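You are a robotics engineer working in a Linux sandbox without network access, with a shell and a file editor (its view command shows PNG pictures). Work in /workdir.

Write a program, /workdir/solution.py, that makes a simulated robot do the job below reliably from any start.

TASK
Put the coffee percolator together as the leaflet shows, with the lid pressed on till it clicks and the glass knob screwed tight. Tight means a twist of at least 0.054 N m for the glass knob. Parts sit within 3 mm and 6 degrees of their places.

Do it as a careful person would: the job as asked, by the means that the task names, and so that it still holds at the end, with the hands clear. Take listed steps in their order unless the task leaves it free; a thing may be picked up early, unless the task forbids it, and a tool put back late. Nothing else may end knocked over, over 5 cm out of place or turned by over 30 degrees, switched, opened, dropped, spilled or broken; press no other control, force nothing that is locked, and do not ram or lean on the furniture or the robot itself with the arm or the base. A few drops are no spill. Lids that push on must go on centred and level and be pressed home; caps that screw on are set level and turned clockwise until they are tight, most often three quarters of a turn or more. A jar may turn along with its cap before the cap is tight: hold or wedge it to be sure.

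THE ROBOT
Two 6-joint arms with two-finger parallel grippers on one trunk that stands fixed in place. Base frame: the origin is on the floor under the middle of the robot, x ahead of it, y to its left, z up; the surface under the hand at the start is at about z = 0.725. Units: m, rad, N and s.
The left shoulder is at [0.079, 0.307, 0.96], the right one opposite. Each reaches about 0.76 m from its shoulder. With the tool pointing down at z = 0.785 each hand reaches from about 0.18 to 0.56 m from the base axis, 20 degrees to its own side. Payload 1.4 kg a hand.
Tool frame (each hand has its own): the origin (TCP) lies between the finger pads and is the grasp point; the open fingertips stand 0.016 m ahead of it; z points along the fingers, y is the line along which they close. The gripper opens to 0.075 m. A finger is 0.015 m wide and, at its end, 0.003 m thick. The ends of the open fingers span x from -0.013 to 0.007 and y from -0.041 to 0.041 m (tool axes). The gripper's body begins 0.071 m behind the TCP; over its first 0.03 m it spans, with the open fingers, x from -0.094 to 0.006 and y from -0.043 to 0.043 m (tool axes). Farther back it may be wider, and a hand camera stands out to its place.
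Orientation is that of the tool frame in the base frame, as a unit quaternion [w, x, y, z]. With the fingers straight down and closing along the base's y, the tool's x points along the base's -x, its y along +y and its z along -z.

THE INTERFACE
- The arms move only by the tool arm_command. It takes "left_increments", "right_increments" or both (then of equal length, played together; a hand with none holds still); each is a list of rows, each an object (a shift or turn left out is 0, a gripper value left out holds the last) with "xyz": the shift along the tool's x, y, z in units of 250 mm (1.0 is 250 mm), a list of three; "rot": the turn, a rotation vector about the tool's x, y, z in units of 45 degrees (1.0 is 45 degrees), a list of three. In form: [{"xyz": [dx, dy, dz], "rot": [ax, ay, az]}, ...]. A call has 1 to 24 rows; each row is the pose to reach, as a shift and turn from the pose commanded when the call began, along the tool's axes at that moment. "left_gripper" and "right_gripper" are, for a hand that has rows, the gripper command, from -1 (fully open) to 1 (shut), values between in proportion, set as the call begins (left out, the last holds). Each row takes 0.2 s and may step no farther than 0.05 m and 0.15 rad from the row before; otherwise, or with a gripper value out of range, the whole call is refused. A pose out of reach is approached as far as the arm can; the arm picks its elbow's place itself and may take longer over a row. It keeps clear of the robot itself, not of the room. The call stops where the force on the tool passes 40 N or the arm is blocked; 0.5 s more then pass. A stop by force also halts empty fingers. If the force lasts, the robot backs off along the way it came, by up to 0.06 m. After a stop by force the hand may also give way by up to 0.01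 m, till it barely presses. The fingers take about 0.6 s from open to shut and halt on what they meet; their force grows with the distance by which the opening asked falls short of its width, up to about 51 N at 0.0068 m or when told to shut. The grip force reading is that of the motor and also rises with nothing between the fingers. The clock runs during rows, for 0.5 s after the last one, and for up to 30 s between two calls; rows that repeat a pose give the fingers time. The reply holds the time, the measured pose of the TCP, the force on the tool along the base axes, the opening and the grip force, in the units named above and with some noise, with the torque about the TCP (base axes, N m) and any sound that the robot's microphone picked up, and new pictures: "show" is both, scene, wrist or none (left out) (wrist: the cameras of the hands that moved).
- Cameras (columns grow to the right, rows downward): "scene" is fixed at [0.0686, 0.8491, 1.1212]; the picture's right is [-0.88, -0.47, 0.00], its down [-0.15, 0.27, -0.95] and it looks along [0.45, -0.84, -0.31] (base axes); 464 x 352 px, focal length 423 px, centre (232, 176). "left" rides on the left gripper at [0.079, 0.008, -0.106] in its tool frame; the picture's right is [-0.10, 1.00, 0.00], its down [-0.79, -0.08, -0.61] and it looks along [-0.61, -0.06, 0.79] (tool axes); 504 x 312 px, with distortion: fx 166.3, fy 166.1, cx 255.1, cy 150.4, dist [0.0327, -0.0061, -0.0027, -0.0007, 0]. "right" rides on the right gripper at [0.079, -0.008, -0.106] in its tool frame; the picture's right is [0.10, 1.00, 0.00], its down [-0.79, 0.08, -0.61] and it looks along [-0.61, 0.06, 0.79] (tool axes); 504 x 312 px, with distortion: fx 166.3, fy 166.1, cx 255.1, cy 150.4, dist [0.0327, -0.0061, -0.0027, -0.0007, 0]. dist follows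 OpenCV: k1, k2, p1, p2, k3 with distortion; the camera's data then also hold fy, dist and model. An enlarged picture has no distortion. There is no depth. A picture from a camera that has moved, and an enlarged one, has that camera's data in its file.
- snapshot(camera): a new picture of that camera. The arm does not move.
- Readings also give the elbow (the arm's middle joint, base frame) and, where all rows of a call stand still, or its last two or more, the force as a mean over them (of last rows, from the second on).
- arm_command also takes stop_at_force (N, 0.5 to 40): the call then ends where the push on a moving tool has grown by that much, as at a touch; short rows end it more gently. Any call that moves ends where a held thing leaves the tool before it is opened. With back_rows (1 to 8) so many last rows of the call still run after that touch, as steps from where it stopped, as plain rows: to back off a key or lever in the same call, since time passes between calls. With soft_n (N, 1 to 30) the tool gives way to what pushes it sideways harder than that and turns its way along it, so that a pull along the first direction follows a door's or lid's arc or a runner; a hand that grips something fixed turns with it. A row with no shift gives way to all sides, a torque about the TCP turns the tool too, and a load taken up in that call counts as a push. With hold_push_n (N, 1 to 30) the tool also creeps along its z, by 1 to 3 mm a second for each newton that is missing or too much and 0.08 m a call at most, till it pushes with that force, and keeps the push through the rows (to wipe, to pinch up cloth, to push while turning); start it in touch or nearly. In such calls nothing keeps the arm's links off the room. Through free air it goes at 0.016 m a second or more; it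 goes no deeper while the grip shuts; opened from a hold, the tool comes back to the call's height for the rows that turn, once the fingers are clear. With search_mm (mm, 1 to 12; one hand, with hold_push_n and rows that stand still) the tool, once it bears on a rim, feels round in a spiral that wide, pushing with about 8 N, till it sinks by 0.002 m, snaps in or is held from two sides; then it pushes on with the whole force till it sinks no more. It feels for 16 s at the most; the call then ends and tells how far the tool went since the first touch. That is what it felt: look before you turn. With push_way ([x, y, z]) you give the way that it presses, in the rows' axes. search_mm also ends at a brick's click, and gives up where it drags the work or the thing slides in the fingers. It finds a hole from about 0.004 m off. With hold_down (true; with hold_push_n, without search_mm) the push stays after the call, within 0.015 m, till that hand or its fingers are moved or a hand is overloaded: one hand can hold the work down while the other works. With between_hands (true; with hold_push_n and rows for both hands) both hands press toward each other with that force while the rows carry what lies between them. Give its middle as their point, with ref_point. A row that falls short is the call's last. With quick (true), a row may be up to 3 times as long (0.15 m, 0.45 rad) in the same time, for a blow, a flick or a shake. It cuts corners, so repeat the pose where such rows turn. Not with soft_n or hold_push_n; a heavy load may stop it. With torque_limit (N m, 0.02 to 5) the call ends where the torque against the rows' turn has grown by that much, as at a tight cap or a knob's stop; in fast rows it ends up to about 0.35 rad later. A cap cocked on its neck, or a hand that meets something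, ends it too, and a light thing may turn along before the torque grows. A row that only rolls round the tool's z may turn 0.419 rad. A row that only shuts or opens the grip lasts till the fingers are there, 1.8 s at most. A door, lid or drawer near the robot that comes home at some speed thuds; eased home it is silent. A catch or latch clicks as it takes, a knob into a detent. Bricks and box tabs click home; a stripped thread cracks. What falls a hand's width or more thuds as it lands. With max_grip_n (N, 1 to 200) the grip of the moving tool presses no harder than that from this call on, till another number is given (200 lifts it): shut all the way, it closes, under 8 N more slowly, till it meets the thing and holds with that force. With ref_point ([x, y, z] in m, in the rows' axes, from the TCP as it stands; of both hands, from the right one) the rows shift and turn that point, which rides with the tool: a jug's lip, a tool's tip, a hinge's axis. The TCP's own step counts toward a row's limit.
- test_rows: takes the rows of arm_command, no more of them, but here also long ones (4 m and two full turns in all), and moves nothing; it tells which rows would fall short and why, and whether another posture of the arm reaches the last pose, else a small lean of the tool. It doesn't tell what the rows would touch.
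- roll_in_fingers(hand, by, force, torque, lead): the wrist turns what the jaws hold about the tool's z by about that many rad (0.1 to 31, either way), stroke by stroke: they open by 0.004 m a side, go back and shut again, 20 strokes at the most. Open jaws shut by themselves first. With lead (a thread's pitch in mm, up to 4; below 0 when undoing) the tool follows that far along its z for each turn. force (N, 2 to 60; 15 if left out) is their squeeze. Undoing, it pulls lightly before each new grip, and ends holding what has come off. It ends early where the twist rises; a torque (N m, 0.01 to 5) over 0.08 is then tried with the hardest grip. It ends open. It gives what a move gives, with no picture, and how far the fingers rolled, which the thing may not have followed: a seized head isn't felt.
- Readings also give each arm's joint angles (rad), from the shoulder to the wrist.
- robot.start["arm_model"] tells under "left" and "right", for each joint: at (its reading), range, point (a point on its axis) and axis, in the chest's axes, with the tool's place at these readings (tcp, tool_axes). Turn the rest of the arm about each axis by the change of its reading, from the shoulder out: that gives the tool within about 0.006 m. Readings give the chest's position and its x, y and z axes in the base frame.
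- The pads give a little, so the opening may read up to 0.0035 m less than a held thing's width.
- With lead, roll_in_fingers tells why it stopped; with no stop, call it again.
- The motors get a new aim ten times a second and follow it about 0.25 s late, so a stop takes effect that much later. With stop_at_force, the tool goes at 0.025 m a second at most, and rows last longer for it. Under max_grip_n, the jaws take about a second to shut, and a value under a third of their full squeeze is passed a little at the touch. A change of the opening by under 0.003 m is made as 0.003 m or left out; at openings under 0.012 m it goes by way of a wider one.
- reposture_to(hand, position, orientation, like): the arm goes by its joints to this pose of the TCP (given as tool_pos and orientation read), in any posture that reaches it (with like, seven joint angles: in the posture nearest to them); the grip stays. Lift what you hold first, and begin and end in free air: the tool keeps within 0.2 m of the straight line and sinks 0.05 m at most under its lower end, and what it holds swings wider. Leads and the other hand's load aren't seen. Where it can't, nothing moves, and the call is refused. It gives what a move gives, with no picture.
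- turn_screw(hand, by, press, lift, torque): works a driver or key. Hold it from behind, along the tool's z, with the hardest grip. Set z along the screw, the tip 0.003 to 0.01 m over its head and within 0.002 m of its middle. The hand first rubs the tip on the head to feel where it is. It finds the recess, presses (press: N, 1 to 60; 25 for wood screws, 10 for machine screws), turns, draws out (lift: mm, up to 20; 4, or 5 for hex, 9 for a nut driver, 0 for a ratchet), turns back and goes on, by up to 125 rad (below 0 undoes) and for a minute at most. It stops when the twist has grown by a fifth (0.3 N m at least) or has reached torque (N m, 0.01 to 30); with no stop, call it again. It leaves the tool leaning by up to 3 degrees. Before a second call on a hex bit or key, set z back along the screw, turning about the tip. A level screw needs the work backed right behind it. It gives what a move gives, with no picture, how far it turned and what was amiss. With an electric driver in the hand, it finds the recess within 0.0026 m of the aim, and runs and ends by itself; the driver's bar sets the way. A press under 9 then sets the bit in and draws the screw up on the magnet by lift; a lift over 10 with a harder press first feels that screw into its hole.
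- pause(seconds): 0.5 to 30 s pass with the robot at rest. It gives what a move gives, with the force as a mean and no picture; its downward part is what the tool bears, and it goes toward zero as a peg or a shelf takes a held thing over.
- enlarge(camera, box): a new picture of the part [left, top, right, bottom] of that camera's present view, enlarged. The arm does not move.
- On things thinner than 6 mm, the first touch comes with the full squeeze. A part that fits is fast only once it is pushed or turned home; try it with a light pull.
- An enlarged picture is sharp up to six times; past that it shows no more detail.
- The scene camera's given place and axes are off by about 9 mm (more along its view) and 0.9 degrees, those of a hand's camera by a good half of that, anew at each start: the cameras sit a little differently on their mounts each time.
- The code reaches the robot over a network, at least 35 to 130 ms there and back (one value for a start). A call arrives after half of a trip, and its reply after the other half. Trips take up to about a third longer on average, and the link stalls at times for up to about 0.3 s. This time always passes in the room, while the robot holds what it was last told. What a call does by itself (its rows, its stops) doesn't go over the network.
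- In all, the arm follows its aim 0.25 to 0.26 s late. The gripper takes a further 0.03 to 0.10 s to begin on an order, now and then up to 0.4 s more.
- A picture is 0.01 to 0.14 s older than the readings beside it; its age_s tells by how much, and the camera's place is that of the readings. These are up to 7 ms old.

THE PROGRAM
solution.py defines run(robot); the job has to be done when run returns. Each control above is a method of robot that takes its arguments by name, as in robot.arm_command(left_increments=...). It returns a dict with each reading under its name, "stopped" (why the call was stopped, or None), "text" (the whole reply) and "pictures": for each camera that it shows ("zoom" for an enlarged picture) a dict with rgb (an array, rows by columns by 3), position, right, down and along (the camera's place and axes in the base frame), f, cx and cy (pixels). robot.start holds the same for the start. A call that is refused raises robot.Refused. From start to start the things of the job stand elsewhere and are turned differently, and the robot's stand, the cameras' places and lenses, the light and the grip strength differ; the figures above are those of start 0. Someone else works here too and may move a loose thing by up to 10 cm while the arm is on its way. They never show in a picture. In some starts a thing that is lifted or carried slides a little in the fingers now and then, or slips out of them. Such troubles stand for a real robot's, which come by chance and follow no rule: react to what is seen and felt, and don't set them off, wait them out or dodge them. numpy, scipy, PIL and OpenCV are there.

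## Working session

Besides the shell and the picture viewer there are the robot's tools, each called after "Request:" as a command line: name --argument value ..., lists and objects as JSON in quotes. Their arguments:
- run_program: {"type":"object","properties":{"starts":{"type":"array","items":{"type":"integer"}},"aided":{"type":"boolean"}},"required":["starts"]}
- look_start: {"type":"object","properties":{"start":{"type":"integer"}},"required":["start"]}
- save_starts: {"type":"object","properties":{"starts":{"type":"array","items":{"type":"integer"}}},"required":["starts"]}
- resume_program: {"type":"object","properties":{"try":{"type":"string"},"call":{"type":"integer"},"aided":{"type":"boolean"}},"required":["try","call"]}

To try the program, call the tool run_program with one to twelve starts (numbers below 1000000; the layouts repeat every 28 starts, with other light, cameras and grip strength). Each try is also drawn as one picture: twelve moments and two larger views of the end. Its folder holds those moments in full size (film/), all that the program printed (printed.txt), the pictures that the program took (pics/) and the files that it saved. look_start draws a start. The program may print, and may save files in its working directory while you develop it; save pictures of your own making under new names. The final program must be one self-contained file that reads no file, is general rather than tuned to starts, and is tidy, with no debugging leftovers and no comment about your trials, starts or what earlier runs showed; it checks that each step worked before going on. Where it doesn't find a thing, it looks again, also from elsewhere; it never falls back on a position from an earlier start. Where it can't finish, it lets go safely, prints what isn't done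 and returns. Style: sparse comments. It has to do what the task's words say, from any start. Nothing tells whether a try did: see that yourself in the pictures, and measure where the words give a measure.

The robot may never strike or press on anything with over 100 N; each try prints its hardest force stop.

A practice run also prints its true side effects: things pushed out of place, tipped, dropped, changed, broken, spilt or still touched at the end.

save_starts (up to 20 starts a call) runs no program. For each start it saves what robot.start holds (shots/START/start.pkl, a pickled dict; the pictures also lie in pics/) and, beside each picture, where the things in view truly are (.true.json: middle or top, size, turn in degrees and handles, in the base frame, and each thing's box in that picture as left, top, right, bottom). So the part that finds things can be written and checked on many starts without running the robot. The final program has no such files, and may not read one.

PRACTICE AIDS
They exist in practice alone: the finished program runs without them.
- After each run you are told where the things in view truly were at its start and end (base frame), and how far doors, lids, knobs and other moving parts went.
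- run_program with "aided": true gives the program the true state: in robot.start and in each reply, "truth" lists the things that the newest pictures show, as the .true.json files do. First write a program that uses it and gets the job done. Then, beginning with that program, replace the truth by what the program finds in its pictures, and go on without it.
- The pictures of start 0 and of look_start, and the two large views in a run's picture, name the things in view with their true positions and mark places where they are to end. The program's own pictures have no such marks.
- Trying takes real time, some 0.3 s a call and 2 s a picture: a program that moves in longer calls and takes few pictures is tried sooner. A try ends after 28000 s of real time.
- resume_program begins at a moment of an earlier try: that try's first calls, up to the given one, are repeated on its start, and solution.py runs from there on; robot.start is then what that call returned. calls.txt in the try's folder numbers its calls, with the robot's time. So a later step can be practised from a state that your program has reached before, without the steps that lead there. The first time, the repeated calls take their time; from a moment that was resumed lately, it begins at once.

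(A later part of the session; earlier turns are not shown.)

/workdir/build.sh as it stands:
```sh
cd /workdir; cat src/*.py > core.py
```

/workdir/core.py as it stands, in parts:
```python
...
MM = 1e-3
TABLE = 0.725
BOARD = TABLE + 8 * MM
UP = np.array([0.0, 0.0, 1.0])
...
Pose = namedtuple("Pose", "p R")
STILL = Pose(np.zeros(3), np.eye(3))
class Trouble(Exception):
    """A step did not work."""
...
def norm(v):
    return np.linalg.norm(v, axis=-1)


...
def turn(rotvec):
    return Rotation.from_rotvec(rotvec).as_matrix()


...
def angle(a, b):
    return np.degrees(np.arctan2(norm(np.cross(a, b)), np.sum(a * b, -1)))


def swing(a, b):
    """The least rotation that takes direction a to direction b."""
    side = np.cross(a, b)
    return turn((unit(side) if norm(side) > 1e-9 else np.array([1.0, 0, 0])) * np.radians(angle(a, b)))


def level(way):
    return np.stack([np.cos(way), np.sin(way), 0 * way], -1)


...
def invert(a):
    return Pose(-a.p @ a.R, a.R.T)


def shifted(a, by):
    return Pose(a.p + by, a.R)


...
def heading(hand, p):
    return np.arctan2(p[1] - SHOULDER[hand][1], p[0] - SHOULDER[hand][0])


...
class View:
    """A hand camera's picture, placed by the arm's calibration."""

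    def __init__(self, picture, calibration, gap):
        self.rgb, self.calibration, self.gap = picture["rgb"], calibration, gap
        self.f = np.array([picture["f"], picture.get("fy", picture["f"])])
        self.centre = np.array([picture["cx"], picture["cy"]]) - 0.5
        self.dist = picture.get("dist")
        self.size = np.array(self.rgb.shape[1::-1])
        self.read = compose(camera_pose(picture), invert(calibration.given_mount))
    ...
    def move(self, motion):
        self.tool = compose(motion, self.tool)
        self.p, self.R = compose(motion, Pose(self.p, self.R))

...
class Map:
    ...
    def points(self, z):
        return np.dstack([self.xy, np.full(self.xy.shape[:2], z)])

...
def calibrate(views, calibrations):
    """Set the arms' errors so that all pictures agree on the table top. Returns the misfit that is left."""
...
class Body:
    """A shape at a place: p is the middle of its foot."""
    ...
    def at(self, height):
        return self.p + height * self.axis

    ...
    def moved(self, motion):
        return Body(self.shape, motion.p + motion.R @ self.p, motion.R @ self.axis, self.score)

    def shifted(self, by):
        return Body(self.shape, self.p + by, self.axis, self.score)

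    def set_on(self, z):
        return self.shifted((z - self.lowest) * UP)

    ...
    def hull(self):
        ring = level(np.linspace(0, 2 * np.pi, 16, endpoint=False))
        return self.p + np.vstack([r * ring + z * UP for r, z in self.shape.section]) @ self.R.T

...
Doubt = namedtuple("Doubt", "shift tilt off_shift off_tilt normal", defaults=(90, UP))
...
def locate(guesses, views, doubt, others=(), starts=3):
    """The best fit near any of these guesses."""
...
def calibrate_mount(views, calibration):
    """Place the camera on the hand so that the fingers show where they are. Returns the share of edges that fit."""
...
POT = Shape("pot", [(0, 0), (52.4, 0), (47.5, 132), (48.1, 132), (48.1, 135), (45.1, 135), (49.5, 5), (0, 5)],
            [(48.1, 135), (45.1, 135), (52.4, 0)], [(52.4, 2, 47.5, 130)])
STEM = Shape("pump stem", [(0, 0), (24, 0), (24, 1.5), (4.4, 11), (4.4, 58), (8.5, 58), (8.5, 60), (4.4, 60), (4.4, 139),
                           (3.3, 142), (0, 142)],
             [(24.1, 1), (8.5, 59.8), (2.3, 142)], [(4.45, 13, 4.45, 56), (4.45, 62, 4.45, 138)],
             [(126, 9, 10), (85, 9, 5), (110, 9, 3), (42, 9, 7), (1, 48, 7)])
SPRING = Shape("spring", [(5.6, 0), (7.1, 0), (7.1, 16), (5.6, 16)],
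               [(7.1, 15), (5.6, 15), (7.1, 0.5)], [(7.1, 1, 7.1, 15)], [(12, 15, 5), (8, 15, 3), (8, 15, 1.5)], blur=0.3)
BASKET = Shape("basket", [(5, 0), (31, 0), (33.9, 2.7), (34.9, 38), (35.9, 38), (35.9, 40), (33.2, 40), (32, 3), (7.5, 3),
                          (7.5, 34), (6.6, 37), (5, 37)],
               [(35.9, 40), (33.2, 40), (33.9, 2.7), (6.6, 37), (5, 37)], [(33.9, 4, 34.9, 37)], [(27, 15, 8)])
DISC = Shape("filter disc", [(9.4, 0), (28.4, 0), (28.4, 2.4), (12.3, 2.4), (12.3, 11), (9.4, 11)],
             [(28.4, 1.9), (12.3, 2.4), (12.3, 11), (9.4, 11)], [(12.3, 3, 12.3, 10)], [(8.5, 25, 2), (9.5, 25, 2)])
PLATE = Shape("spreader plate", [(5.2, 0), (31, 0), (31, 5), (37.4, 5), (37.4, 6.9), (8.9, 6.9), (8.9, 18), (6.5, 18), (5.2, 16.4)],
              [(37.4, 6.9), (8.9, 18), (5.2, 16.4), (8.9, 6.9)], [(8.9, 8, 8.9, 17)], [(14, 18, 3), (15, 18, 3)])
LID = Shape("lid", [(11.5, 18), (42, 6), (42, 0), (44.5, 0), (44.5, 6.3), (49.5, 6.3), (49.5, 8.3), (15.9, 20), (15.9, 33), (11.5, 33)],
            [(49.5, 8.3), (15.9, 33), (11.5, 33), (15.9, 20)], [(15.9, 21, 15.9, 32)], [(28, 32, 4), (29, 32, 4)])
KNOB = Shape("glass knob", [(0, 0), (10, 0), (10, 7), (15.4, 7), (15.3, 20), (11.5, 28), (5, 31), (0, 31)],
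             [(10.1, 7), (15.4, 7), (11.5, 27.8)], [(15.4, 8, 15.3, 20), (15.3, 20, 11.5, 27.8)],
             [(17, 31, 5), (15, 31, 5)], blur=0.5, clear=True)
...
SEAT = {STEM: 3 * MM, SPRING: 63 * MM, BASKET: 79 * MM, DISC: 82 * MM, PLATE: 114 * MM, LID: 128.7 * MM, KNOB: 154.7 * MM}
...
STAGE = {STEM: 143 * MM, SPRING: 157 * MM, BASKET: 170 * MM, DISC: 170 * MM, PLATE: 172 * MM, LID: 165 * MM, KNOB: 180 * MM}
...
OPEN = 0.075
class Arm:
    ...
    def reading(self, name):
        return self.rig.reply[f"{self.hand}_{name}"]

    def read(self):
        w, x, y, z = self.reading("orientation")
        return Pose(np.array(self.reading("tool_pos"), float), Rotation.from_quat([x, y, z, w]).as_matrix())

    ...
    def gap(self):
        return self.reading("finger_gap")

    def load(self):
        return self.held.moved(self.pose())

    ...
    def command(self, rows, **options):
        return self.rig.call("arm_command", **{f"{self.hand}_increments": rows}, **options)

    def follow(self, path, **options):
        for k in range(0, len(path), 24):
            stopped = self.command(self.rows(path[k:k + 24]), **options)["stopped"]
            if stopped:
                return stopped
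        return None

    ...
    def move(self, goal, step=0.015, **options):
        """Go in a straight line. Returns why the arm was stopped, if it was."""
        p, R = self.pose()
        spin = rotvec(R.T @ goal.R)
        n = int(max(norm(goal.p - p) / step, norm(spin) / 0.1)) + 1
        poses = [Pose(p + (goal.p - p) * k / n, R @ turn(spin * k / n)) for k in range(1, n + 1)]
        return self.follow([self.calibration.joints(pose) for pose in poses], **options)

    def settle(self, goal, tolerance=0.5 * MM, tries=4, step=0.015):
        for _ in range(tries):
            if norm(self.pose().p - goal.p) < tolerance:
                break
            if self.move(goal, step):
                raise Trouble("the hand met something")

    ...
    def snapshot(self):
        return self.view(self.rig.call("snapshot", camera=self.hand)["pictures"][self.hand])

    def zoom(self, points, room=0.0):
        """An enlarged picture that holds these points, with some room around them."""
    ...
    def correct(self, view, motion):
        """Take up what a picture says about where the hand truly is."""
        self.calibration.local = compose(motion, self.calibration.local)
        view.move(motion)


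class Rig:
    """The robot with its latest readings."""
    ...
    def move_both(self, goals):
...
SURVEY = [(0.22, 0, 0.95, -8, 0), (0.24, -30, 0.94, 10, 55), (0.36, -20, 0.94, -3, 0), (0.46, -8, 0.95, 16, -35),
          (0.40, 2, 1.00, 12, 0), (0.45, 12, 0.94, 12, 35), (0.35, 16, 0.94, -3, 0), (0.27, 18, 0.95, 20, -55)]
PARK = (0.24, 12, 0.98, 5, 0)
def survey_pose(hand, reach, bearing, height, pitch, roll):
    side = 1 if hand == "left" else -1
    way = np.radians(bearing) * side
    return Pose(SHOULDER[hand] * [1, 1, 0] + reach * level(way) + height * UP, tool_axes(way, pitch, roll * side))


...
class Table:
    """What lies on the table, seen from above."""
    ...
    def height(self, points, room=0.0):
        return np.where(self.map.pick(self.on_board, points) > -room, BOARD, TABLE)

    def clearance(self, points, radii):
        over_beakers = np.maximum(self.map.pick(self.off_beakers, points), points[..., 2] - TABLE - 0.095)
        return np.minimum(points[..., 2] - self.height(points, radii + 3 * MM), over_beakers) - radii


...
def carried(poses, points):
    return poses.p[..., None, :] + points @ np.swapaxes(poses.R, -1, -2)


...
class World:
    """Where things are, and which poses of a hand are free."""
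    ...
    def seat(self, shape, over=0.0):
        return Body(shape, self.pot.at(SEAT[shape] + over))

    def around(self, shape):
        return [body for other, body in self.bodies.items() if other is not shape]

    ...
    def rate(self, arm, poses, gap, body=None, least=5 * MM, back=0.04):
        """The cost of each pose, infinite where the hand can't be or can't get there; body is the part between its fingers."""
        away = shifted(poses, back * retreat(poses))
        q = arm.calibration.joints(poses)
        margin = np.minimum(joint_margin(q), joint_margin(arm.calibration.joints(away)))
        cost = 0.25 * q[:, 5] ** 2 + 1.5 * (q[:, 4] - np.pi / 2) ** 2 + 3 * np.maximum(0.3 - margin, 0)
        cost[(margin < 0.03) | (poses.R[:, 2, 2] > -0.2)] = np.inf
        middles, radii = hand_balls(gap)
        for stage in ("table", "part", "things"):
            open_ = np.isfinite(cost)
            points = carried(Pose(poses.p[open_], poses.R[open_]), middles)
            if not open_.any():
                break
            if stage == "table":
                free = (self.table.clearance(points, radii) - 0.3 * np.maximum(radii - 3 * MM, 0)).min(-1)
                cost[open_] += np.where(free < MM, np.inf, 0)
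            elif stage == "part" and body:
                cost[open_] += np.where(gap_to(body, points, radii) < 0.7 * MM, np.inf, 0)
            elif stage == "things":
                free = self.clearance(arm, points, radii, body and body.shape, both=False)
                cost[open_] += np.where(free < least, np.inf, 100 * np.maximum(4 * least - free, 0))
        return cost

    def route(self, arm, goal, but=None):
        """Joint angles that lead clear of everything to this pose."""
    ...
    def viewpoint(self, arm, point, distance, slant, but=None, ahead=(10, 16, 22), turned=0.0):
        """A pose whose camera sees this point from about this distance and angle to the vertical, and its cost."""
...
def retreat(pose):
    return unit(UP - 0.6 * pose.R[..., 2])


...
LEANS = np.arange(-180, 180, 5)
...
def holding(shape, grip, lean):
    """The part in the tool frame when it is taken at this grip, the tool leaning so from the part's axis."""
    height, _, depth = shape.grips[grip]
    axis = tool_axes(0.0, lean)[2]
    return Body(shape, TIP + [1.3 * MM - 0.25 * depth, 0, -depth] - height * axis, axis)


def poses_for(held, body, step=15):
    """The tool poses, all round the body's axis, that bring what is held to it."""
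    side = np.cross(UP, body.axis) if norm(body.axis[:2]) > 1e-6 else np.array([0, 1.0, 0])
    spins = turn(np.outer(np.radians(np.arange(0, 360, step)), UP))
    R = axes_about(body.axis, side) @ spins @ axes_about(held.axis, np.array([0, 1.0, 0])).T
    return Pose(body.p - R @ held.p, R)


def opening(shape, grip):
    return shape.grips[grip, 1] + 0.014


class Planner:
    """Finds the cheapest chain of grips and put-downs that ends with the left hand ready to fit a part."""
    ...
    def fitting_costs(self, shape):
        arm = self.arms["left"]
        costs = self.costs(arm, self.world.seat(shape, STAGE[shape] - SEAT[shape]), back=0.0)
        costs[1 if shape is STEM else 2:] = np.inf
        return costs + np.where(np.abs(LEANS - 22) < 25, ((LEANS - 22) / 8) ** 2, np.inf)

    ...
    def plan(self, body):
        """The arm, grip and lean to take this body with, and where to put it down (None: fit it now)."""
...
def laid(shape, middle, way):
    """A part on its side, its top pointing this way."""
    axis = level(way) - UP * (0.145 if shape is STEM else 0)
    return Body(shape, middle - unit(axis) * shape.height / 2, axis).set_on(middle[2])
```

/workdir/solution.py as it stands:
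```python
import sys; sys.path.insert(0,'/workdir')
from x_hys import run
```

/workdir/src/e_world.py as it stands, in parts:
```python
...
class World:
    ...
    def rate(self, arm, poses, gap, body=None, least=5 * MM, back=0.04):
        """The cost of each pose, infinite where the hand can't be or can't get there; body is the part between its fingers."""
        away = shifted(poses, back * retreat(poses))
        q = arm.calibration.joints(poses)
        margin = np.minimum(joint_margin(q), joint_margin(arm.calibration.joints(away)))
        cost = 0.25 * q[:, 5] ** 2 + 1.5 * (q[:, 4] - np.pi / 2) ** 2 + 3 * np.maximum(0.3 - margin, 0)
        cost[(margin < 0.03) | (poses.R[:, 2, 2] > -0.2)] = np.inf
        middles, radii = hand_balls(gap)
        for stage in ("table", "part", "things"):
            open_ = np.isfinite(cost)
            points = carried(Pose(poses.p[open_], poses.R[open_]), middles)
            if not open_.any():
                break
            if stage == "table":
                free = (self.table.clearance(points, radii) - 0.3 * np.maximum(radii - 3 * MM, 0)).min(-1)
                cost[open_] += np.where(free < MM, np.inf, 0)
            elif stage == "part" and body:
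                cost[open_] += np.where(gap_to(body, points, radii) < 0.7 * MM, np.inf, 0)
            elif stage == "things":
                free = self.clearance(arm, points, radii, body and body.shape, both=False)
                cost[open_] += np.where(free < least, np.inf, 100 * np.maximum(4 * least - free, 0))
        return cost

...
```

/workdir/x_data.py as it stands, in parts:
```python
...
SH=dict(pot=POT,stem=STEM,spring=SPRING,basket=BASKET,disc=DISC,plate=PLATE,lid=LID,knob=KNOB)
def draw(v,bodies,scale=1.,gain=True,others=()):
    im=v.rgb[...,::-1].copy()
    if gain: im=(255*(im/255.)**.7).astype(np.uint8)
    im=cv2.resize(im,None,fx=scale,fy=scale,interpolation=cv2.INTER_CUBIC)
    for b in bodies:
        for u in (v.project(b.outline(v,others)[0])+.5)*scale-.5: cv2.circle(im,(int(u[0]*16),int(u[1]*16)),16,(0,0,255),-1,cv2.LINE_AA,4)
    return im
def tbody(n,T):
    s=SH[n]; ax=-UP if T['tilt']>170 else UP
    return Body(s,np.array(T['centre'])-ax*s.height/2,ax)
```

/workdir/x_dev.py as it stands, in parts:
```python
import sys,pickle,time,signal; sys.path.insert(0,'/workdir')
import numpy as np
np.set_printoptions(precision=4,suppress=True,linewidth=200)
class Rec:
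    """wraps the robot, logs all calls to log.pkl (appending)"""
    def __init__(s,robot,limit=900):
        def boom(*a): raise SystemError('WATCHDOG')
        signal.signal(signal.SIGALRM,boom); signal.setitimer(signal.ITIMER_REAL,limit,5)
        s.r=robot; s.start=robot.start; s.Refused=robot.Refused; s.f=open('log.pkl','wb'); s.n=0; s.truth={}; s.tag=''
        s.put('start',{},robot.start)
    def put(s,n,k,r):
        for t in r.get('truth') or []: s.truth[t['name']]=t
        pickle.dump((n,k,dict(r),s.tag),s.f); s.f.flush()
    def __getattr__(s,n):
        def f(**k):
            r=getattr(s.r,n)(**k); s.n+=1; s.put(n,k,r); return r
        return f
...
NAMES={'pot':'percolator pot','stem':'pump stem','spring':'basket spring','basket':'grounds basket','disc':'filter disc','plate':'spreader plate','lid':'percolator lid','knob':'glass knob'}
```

```bash
cd /workdir; export OMP_NUM_THREADS=1; python3 - <<'E'
s=open('src/e_world.py').read()
s=s.replace('''    def clearance(self, points, radii):
        over_beakers = np.maximum(self.map.pick(self.off_beakers, points), points[..., 2] - TABLE - 0.095)
        return np.minimum(points[..., 2] - self.height(points, radii + 3 * MM), over_beakers) - radii
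''','''    def rest(self, body):
        """The height of what this body rests on."""
        inside = self.map.pick(self.on_board, body.middle)
        if body.shape is STEM and body.tilt > 45:
            return float(self.height(body.p))
        if abs(inside) > body.shape.radius + 6 * MM or (abs(inside) > 6 * MM and not 4 < body.tilt < 45):
            return BOARD if inside > 0 else TABLE
        return TABLE if 4 < body.tilt < 45 or body.lowest < (TABLE + BOARD) / 2 else BOARD

    def clearance(self, points, radii, boards=True):
        over_beakers = np.maximum(self.map.pick(self.off_beakers, points), points[..., 2] - TABLE - 0.095)
        return np.minimum(points[..., 2] - (self.height(points, radii + 3 * MM) if boards else TABLE), over_beakers) - radii
''')
s=s.replace("free = (self.table.clearance(points, radii) - 0.3 *","free = (self.table.clearance(points, radii, not body or body.shape is not DISC) - 0.3 *")
s=s.replace("np.where(np.abs(LEANS - 22) < 25, ((LEANS - 22) / 8) ** 2, np.inf)","np.where(np.abs(LEANS - 22) < 20, ((LEANS - 22) / 6) ** 2, np.inf)")
open('src/e_world.py','w').write(s)
E
cat > src/g_job.py <<'E'


# ---------------------------------------------------------------- handling

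def bring(pose, here, there):
    """The tool pose that keeps the same hold on a body after it has gone from here to there."""
    R = swing(here.axis, there.axis)
    return Pose(there.p + R @ (pose.p - here.p), R @ pose.R)


def note(*words):
    pass


class Hands:
    """Finding, taking and putting down the loose parts."""

    def __init__(self, robot):
        self.rig = Rig(robot)
        self.left, self.right = self.rig.arms.values()
        self.world = self.planner = None
        self.fitted = []

    def survey(self):
        views, fingers = [], {arm: [] for arm in self.rig.arms.values()}
        for k, place in enumerate(SURVEY):
            self.rig.move_both({arm: survey_pose(arm.hand, *place) for arm in fingers})
            for arm in fingers:
                views.append(arm.snapshot())
                if k in (0, 6):
                    arm.grip(0.03 if k else 0.06)
                    tips = np.array([[0, side * arm.gap() / 2, z] for side in (-1, 1) for z in (0.016, -0.005)])
                    fingers[arm].append(arm.zoom(carried(arm.pose(), tips), 0.02))
                    arm.grip(OPEN)
        for arm, pictures in fingers.items():
            note('mount', calibrate_mount(pictures, arm.calibration))
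        note('calibration', calibrate(views, [arm.calibration for arm in fingers]))
        self.world = World(Table(views))
        self.planner = Planner(self.world, self.rig.arms)
        return views

    def travel(self, arm, goal, but=None):
        path = self.world.route(arm, goal, but)
        if arm.follow(path + path[-1:]):
            raise Trouble("the arm was stopped on its way")

    def park(self, arm):
        goal = survey_pose(arm.hand, *PARK)
        if norm(arm.pose().p - goal.p) > 0.03:
            self.travel(arm, goal)
        arm.calibration.local = STILL

    def best_pose(self, arm, held, bodies, gap, back=0.04):
        options = [poses_for(held, body, 5 if body.tilt > 45 else 15) for body in bodies]
        costs = [self.world.rate(arm, poses, gap, body, back=back) + 40 * poses.R[:, 2, 1] ** 2 * (body.tilt > 45)
                 + angle(body.axis, bodies[0].axis) / 5 for poses, body in zip(options, bodies)]
        k, j = np.unravel_index(np.argmin(costs), np.shape(costs))
        if not np.isfinite(costs[k][j]):
            raise Trouble(f"no free pose for the {held.shape.name}")
        return Pose(options[k].p[j], options[k].R[j])

    def sight(self, arm, guesses, doubt):
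        """Look closely at a loose part. Returns it, or None if it isn't there."""
        shape = guesses[0].shape
        view = arm.zoom(np.vstack([guess.hull() for guess in guesses]), 1.3 * doubt.shift)
        body = locate(guesses, [view], doubt, self.world.around(shape))
        note('sight', arm.hand, view, body, guesses[0])
        if body.score < 0.4:
            return None
        rest = body.set_on(self.world.table.rest(body))
        arm.correct(view, Pose(rest.p - body.p, np.eye(3)))
        self.world.bodies[shape] = rest
        return rest

    def inspect(self, shape):
        body = self.world.bodies[shape]
        looks = {arm: self.world.viewpoint(arm, body.middle, 0.17 + shape.height / 2, 38, shape) for arm in self.rig.arms.values()}
        arm = min(looks, key=lambda arm: looks[arm][1] - 1.5 * (arm is self.left))
        self.park(arm.other)
        self.travel(arm, looks[arm][0])
        arm.grip(OPEN)
        guesses = [body] + [Body(shape, body.p + 4 * MM * UP, UP + 0.2 * level(way)) for way in np.arange(6) * np.pi / 3]
        body = self.sight(arm, guesses if shape in (BASKET, DISC, PLATE, LID) else [body], Doubt(0.015, 8, 4 * MM))
        if not body:
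            raise Trouble(f"the {shape.name} is not where it was")
        return body

    def pick(self, arm, body, grip, lean):
        shape = body.shape
        held = holding(shape, grip, lean)
        pose = self.best_pose(arm, held, [body], opening(shape, grip))
        self.park(arm.other)
        self.travel(arm, shifted(pose, 0.04 * retreat(pose)))
        arm.grip(opening(shape, grip))
        for back in (0.04, 0.015):
            arm.settle(shifted(pose, back * retreat(pose)), 1.5 * MM)
            seen = self.sight(arm, [body], Doubt((12 if back > 0.02 else 3) * MM, 3, 3 * MM))
            if not seen:
                raise Trouble(f"the {shape.name} is not where it was")
            pose, body = bring(pose, body, seen), seen
        arm.settle(pose, step=4 * MM)
        arm.grip(0)
        note('gripped', arm.gap(), arm.reading('finger_force'), (arm.pose().p - pose.p) * 1000)
        if abs(arm.gap() - shape.grips[grip, 1] + MM) > 4 * MM:
            arm.grip(opening(shape, grip))
            arm.move(shifted(pose, 0.04 * retreat(pose)))
            raise Trouble(f"the grip on the {shape.name} missed")
        arm.held = held
        del self.world.bodies[shape]
        arm.move(shifted(pose, 0.04 * retreat(pose)), 8 * MM)
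        self.check_hold(arm, [arm.zoom(arm.load().hull(), 6 * MM)])

    def check_hold(self, arm, views, shift=4 * MM, tilt=6):
        """Measure how the part lies in the fingers."""
        guess, tool = arm.load(), views[0].tool
        body = locate([guess], views, Doubt(shift, tilt, MM, 2, tool.R[:, 1]), self.world.around(guess.shape))
        note('held', arm.hand, views, body, guess)
        if body.score < 0.3:
            raise Trouble(f"the {guess.shape.name} is not in the fingers as it was")
        arm.held = body.moved(invert(tool))

    def press(self, arm, force, rows=5, **options):
        reply = arm.command([{}] * rows, hold_push_n=force, push_way=(-arm.read().R[2]).tolist(), **options)
        note('press', force, reply['text'][-300:] if reply['stopped'] else '', arm.pose().p, arm.reading('ft_force'), reply.get('sound'))
        return reply

    def release(self, arm, back=0.04):
        body, pose = arm.load(), arm.pose()
        arm.grip(arm.gap() + 0.009)
        arm.held = None
        self.world.bodies[body.shape] = body
        arm.move(shifted(pose, back * (UP if body.shape in self.fitted else retreat(pose))), 8 * MM)

    def put_down(self, arm, place):
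        shape = place.shape
        leaning = [Body(shape, place.p, place.axis + np.tan(np.radians(tilt)) * place.R @ level(way)).set_on(place.lowest)
                   for tilt in (6, 12) for way in np.arange(12) * np.pi / 6] if shape in (SPRING, KNOB) else []
        pose = self.best_pose(arm, arm.held, [place] + leaning, arm.gap() + 0.009) if not leaning or place.tilt < 45 else \
            self.best_pose(arm, arm.held, [place], arm.gap() + 0.009)
        self.travel(arm, shifted(pose, 0.04 * retreat(pose)))
        held = arm.held
        self.check_hold(arm, [arm.zoom(arm.load().hull(), 6 * MM)])
        pose = bring(pose, arm.held.moved(pose), held.moved(pose))
        arm.settle(shifted(pose, 5 * MM * UP), MM, step=8 * MM)
        self.press(arm, 2)
        note('put down', (arm.pose().p - pose.p) * 1000)
        self.release(arm)
        self.world.bodies[shape] = place

    def fetch(self, shape):
        """Get a part into the left hand, held the way it goes in."""
        body = self.inspect(shape)
        for _ in range(5):
            body, arm, grip, lean, place = self.planner.plan(body)
            note('plan', arm.hand, grip, lean, place and (place.p, place.axis))
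            self.pick(arm, body, grip, lean)
            if not place:
                return
            self.put_down(arm, place)
            body = place
        raise Trouble(f"the {shape.name} could not be brought upright")


# ---------------------------------------------------------------- assembly

class Job(Hands):
    def rim(self):
        return self.world.pot.top + 0.05 * level(np.arange(12) * np.pi / 6)

    def register(self, arm, also=(), doubt=Doubt(4 * MM, 1, 2 * MM)):
        """A picture of the pot's mouth, which also tells exactly where this hand is beside the pot."""
        pot = self.world.pot
        view = arm.zoom(np.vstack([self.rim(), self.rim() - 0.02 * UP, *also]), doubt.shift + 3 * MM)
        covers = [self.left.load()] if self.left.held else []
        seen = locate([pot], [view], doubt, covers + self.world.around(POT))
        note('pot', arm.hand, view, seen, pot)
        if seen.score < 0.35:
            raise Trouble("the pot is not where it was")
        if arm is self.left:
            for shape in (POT, *self.fitted):
                self.world.bodies[shape] = self.world.bodies[shape].shifted((seen.top - pot.top) * [1, 1, 0])
        R = swing(seen.axis, UP)
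        arm.correct(view, Pose(self.world.pot.top - R @ seen.top, R))
        return view

    def watch(self):
        """Bring the right hand's camera to where it sees the pot's mouth from the side."""
        goal, cost = self.world.viewpoint(self.right, self.world.pot.top + 0.015 * UP, 0.31, 64, POT, ahead=(14, 20), turned=0.15)
        if norm(self.right.pose().p - goal.p) > 0.02:
            self.travel(self.right, goal)
            self.right.grip(OPEN)

    def both_views(self, also=(), doubt=Doubt(4 * MM, 1, 2 * MM)):
        views = [self.register(self.left, also, doubt), self.register(self.right, also, Doubt(0.015, 2.5, 6 * MM))]
        views[0].other_hand = self.right.pose(), self.right.gap()
        return views

    def stage(self, shape):
        """Hold the part over the pot and measure it from two sides."""
        arm = self.left
        pose = self.best_pose(arm, arm.held, [self.world.seat(shape, STAGE[shape] - SEAT[shape])], arm.gap(), back=0)
        self.travel(arm, pose)
        self.watch()
        views = self.both_views([arm.load().hull()], Doubt(0.015, 2.5, 6 * MM))
        self.check_hold(arm, views)
        if STEM in self.fitted and shape in (SPRING, BASKET, DISC, PLATE):
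            self.find_stem(views)

    def find_stem(self, views):
        guess = self.world.bodies[STEM]
        covers = self.world.around(STEM) + ([self.left.load()] if self.left.held else [])
        stem = locate([guess], views, Doubt(2 * MM, 1.5, 1.5 * MM), covers)
        note('stem', '', views, stem, guess)
        self.world.bodies[STEM] = stem

    def aim(self, foot, tolerance=0.5 * MM):
        """Bring the held part's foot to this place (from the pot's foot), upright."""
        arm = self.left
        for k in range(6):
            arm.settle(bring(arm.pose(), arm.load(), Body(arm.held.shape, self.world.pot.p + foot)), tries=1 if k else 2, tolerance=0, step=0.01)
            self.register(arm, [arm.load().top])
            miss = arm.load().p - self.world.pot.p - foot
            note('aim', miss * 1000, arm.load().tilt)
            if norm(miss[:2]) < tolerance and abs(miss[2]) < 1.5 * MM:
                break

    def lower(self, height, step=3 * MM):
        arm = self.left
        goal = shifted(arm.pose(), (self.world.pot.at(height) - arm.load().p)[2] * UP)
        stopped = arm.move(goal, step)
        note('lower', height, stopped, (arm.pose().p - goal.p) * 1000, arm.reading('ft_force'))
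E
./build.sh; cat > x_run.py <<'E'
from x_data import *
import core,os
N=[0]; T0=time.time(); ROBOT=[None]
def note(*w):
    r=ROBOT[0]; head=f'[{r.n} {time.time()-T0:.0f}s]'
    if len(w)==5 and isinstance(w[3],Body):
        tag,hand,vs,b,g=w; vs=vs if isinstance(vs,list) else [vs]; N[0]+=1
        way=turn(UP*heading('left',b.p))
        print(head,f'#{N[0]}',tag,hand,b.shape.name,'sc %.2f'%b.score,'d',((b.top-g.top)@way*1000).round(1),'da %.1f'%angle(b.axis,g.axis),'tilt %.1f'%b.tilt,flush=True)
        os.makedirs('ov',exist_ok=True)
        for k,v in enumerate(vs): cv2.imwrite(f'ov/{N[0]:03d}{"ab"[k]}_{tag}.jpg',draw(v,[b]))
    else: print(head,*[np.round(x,4) if isinstance(x,(float,np.ndarray)) else x for x in w],flush=True)
core.note=note
def truth_body(n,T):
    s=SH[n]; c=np.array(T['centre'])
    if n=='pot': return Body(s,np.r_[c[:2],TABLE])
    if 45<T['tilt']<135: return laid(s,np.r_[c[:2],T['foot_top_z'][0]],heading('left',c) if n=='stem' else 1.)
    return tbody(n,T)
def from_truth(job,names=None):
    r=ROBOT[0]
    for n in names or NAMES:
        if NAMES[n] in r.truth and SH[n] not in job.fitted: job.world.bodies[SH[n]]=truth_body(n,r.truth[NAMES[n]])
def tell(n):
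    r=ROBOT[0]; r.snapshot(camera='left'); T=r.truth; a=T[NAMES[n]]; p=T[NAMES['pot']]
    print('   TRUTH',n,(np.array(a['centre'])-p['centre'])[:2]*1000,(np.array(a['foot_top_z'])-.725)*1000,'tilt',a['tilt'],'yaw',a['yaw'],'pot',p['centre'],p['yaw'],p['tilt'],flush=True)
def begin(robot,limit=1500):
    ROBOT[0]=robot=Rec(robot,limit); return robot,Job(robot)
E
cat > x_e1.py <<'E'
from x_run import *
def run(robot):
    robot,J=begin(robot,900); J.survey(); from_truth(J); L=J.left; W=J.world
    for n in ('stem','spring','basket','disc','plate'):
        s=SH[n]; print('=====',n)
        for k in range(2):
            try: from_truth(J,[n]); J.fetch(s); break
            except Trouble as e: print('TROUBLE',e); J.left.snapshot(); J.right.snapshot()
        J.stage(s)
        if s is STEM:
            J.aim(np.array([0,0,.09]),.002); J.aim(np.array([0,0,.018])); J.lower(.006); J.press(L,2)
        else:
            tip=W.bodies[STEM].top-W.pot.p; J.aim(tip+.003*UP); J.lower(tip[2]-.005); J.both_views(); J.lower(tip[2]-.015)
            J.lower({'spring':.082,'basket':.083,'disc':.092,'plate':.118}[n],.006)
            if n in('basket','plate'): J.press(L,2)
        print('foot',(L.load().p-W.pot.p)*1000); J.both_views()
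        J.fitted.append(s); J.release(L,.155-(L.pose().p[2]-.725)+.03); W.bodies[s]=W.seat(s)
        J.travel(L,W.viewpoint(L,W.pot.at(.1),.22,25,POT)[0]); J.register(L,[W.pot.p]); tell(n)
E
(echo "import sys; sys.path.insert(0,'/workdir')"; echo "from x_e1 import run") > solution.py
```

```text
(no output)
```

Request:
run_program --starts '[5,9]' --aided true

```text
start 5: the program crashed; ended at 69 s after 55 calls; force stops 0; side effects: perc stem is still touched; picture: runs/010_start5/film.png
truly, at the start (base frame, m): percolator pot middle [0.437, 0.166, 0.792], turned -78.0 degrees; pump stem middle [0.565, 0.361, 0.804], turned -49.0 degrees; basket spring middle [0.355, -0.017, 0.741], turned 16.0 degrees; grounds basket middle [0.42, 0.369, 0.753], turned -23.0 degrees; filter disc middle [0.457, -0.041, 0.738], turned -54.0 degrees; spreader plate middle [0.477, 0.485, 0.742], turned 143.0 degrees; percolator lid middle [0.602, -0.01, 0.749], turned 110.0 degrees; glass knob middle [0.568, -0.161, 0.748], turned -126.0 degrees; yellow beaker middle [0.585, -0.35, 0.769], turned -90.0 degrees; yellow beaker lid middle [0.575, -0.455, 0.735], turned -90.0 degrees; green beaker lid middle [0.575, -0.55, 0.735], turned -90.0 degrees; purple beaker lid middle [0.575, -0.645, 0.735], turned -90.0 degrees
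truly, at the end (base frame, m): percolator pot middle [0.437, 0.166, 0.792], turned -78.0 degrees; pump stem middle [0.56, 0.361, 0.846], turned -49.0 degrees; basket spring middle [0.355, -0.017, 0.741], turned 16.0 degrees; grounds basket middle [0.42, 0.369, 0.753], turned -23.0 degrees; filter disc middle [0.457, -0.041, 0.738], turned -54.0 degrees; spreader plate middle [0.477, 0.485, 0.742], turned 143.0 degrees; percolator lid middle [0.602, -0.01, 0.749], turned 110.0 degrees; glass knob middle [0.568, -0.161, 0.748], turned -126.0 degrees; blue prep board middle [0.519, 0.438, 0.729], turned -91.0 degrees; percolator leaflet middle [0.836, 0.179, 0.858], turned -100.0 degrees; yellow beaker middle [0.585, -0.35, 0.769], turned -90.0 degrees; yellow beaker lid middle [0.575, -0.455, 0.735], turned -90.0 degrees; teal prep board middle [0.487, -0.102, 0.729], turned -84.0 degrees; green beaker lid middle [0.575, -0.55, 0.735], turned -90.0 degrees; green beaker middle [0.68, -0.305, 0.769], turned -90.0 degrees
[36 34s] mount 0.6728
[36 35s] mount 0.7492
[36 41s] calibration 0.0014
===== stem
[40 49s] #1 sight left pump stem sc 0.89 d [  4.3 -11.5  -6.5] da 0.6 tilt 0.6
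[40 49s] plan left 0 20 None
[44 53s] #2 sight left pump stem sc 0.91 d [0.5 0.5 1. ] da 0.3 tilt 0.7
[48 56s] #3 sight left pump stem sc 0.91 d [ 0.2 -0.  -0. ] da 0.0 tilt 0.7
[53 59s] gripped 0.0078 56.1 [-0.9984  0.0201 -1.3455]
[55 62s] #4 held left pump stem sc 0.89 d [1.2 0.4 1.5] da 0.3 tilt 0.5
Traceback (most recent call last):
  File "/workdir/x_e1.py", line 9, in run
    J.stage(s)
    ~~~~~~~^^^
  File "/workdir/core.py", line 1273, in stage
    pose = self.best_pose(arm, arm.held, [self.world.seat(shape, STAGE[shape] - SEAT[shape])], arm.gap(), back=0)
  File "/workdir/core.py", line 1131, in best_pose
    raise Trouble(f"no free pose for the {held.shape.name}")
core.Trouble: no free pose for the pump stem

start 9: the program crashed; ended at 69 s after 52 calls; force stops 0; side effects: perc stem is still touched; picture: runs/010_start9/film.png
truly, at the start (base frame, m): percolator pot middle [0.519, 0.12, 0.792], turned 74.0 degrees; pump stem middle [0.429, 0.321, 0.804], turned -116.0 degrees; basket spring middle [0.363, -0.086, 0.741], turned -128.0 degrees; grounds basket middle [0.43, 0.445, 0.753], turned -175.0 degrees; filter disc middle [0.536, -0.252, 0.736], turned -4.0 degrees; spreader plate middle [0.55, 0.402, 0.742], turned -63.0 degrees; percolator lid middle [0.538, -0.135, 0.749], turned -105.0 degrees; glass knob middle [0.299, -0.161, 0.748], turned 85.0 degrees; teal prep board middle [0.412, -0.148, 0.729], turned -82.0 degrees; blue prep board middle [0.462, 0.354, 0.729], turned -91.0 degrees; yellow beaker middle [0.535, -0.4, 0.769], turned -90.0 degrees
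truly, at the end (base frame, m): percolator pot middle [0.519, 0.12, 0.792], turned 74.0 degrees; pump stem middle [0.423, 0.321, 0.844], turned -117.0 degrees; basket spring middle [0.363, -0.086, 0.741], turned -128.0 degrees; grounds basket middle [0.43, 0.445, 0.753], turned -175.0 degrees; filter disc middle [0.536, -0.252, 0.736], turned -4.0 degrees; spreader plate middle [0.55, 0.402, 0.742], turned -63.0 degrees; percolator lid middle [0.538, -0.135, 0.749], turned -105.0 degrees; glass knob middle [0.299, -0.161, 0.748], turned 85.0 degrees; blue prep board middle [0.462, 0.354, 0.729], turned -91.0 degrees; yellow beaker middle [0.535, -0.4, 0.769], turned -90.0 degrees; teal prep board middle [0.412, -0.148, 0.729], turned -82.0 degrees; yellow beaker lid middle [0.525, -0.505, 0.735], turned -90.0 degrees; green beaker middle [0.63, -0.355, 0.769], turned -90.0 degrees; green beaker lid middle [0.525, -0.6, 0.735], turned -90.0 degrees; percolator leaflet middle [0.777, 0.077, 0.858], turned -82.0 degrees
[36 36s] mount 0.6981
[36 37s] mount 0.7384
[36 42s] calibration 0.0012
===== stem
[40 51s] #1 sight left pump stem sc 0.85 d [ 4.8 -5.6 -2.3] da 0.1 tilt 0.1
[40 51s] plan left 0 25 None
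[43 54s] #2 sight left pump stem sc 0.83 d [ 0.1 -0.3  0.8] da 0.1 tilt 0.0
[45 56s] #3 sight left pump stem sc 0.82 d [ 0.5 -1.5 -0.5] da 0.0 tilt 0.0
[50 60s] gripped 0.0077 52.9 [-0.0196  1.3076 -0.3048]
[52 62s] #4 held left pump stem sc 0.80 d [-0.1 -0.2  1. ] da 0.3 tilt 0.4
Traceback (most recent call last):
  File "/workdir/x_e1.py", line 9, in run
    J.stage(s)
    ~~~~~~~^^^
  File "/workdir/core.py", line 1273, in stage
    pose = self.best_pose(arm, arm.held, [self.world.seat(shape, STAGE[shape] - SEAT[shape])], arm.gap(), back=0)
  File "/workdir/core.py", line 1131, in best_pose
    raise Trouble(f"no free pose for the {held.shape.name}")
core.Trouble: no free pose for the pump stem
```

```bash
cd /workdir; export OMP_NUM_THREADS=1; python3 - <<'E'
s=open('src/e_world.py').read()
s=s.replace('elif stage == "part" and body:','elif stage == "part" and body and not arm.held:')
open('src/e_world.py','w').write(s)
s=open('x_run.py').read()
s=s.replace("N=[0]; T0","import builtins\ndef print(*a,**k):\n    with open('notes.txt','a') as f: builtins.print(*a,file=f)\ncore.print=print\nN=[0]; T0")
open('x_run.py','w').write(s)
E
./build.sh
```

```text
(no output)
```

Request:
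run_program --starts '[5,9]' --aided true

```text
start 5: the program ran to its end; ended at 312 s after 249 calls; force stops 0; side effects: none; picture: runs/011_start5/film.png
truly, at the start (base frame, m): percolator pot middle [0.437, 0.166, 0.792], turned -78.0 degrees; pump stem middle [0.565, 0.361, 0.804], turned -49.0 degrees; basket spring middle [0.355, -0.017, 0.741], turned 16.0 degrees; grounds basket middle [0.42, 0.369, 0.753], turned -23.0 degrees; filter disc middle [0.457, -0.041, 0.738], turned -54.0 degrees; spreader plate middle [0.477, 0.485, 0.742], turned 143.0 degrees; percolator lid middle [0.602, -0.01, 0.749], turned 110.0 degrees; glass knob middle [0.568, -0.161, 0.748], turned -126.0 degrees; yellow beaker middle [0.585, -0.35, 0.769], turned -90.0 degrees; yellow beaker lid middle [0.575, -0.455, 0.735], turned -90.0 degrees; green beaker lid middle [0.575, -0.55, 0.735], turned -90.0 degrees; purple beaker lid middle [0.575, -0.645, 0.735], turned -90.0 degrees
truly, at the end (base frame, m): percolator pot middle [0.437, 0.166, 0.792], turned -78.0 degrees; pump stem middle [0.435, 0.169, 0.8], turned -69.0 degrees; grounds basket middle [0.435, 0.169, 0.826], turned -41.0 degrees; spreader plate middle [0.435, 0.168, 0.849], turned 107.0 degrees; percolator lid middle [0.602, -0.01, 0.749], turned 110.0 degrees; glass knob middle [0.568, -0.161, 0.748], turned -126.0 degrees; teal prep board middle [0.487, -0.102, 0.729], turned -84.0 degrees; blue prep board middle [0.519, 0.438, 0.729], turned -91.0 degrees; percolator leaflet middle [0.836, 0.179, 0.858], turned -100.0 degrees

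start 9: the program ran to its end; ended at 363 s after 274 calls; force stops 0; side effects: none; picture: runs/011_start9/film.png
truly, at the start (base frame, m): percolator pot middle [0.519, 0.12, 0.792], turned 74.0 degrees; pump stem middle [0.429, 0.321, 0.804], turned -116.0 degrees; basket spring middle [0.363, -0.086, 0.741], turned -128.0 degrees; grounds basket middle [0.43, 0.445, 0.753], turned -175.0 degrees; filter disc middle [0.536, -0.252, 0.736], turned -4.0 degrees; spreader plate middle [0.55, 0.402, 0.742], turned -63.0 degrees; percolator lid middle [0.538, -0.135, 0.749], turned -105.0 degrees; glass knob middle [0.299, -0.161, 0.748], turned 85.0 degrees; teal prep board middle [0.412, -0.148, 0.729], turned -82.0 degrees; blue prep board middle [0.462, 0.354, 0.729], turned -91.0 degrees; yellow beaker middle [0.535, -0.4, 0.769], turned -90.0 degrees
truly, at the end (base frame, m): percolator pot middle [0.519, 0.12, 0.792], turned 74.0 degrees; pump stem middle [0.517, 0.116, 0.8], turned -129.0 degrees; grounds basket middle [0.517, 0.116, 0.826], turned 145.0 degrees; spreader plate middle [0.516, 0.116, 0.849], turned -84.0 degrees; percolator lid middle [0.538, -0.135, 0.749], turned -105.0 degrees; glass knob middle [0.299, -0.161, 0.748], turned 85.0 degrees; percolator leaflet middle [0.777, 0.077, 0.858], turned -82.0 degrees; teal prep board middle [0.412, -0.148, 0.729], turned -82.0 degrees; blue prep board middle [0.462, 0.354, 0.729], turned -91.0 degrees
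```

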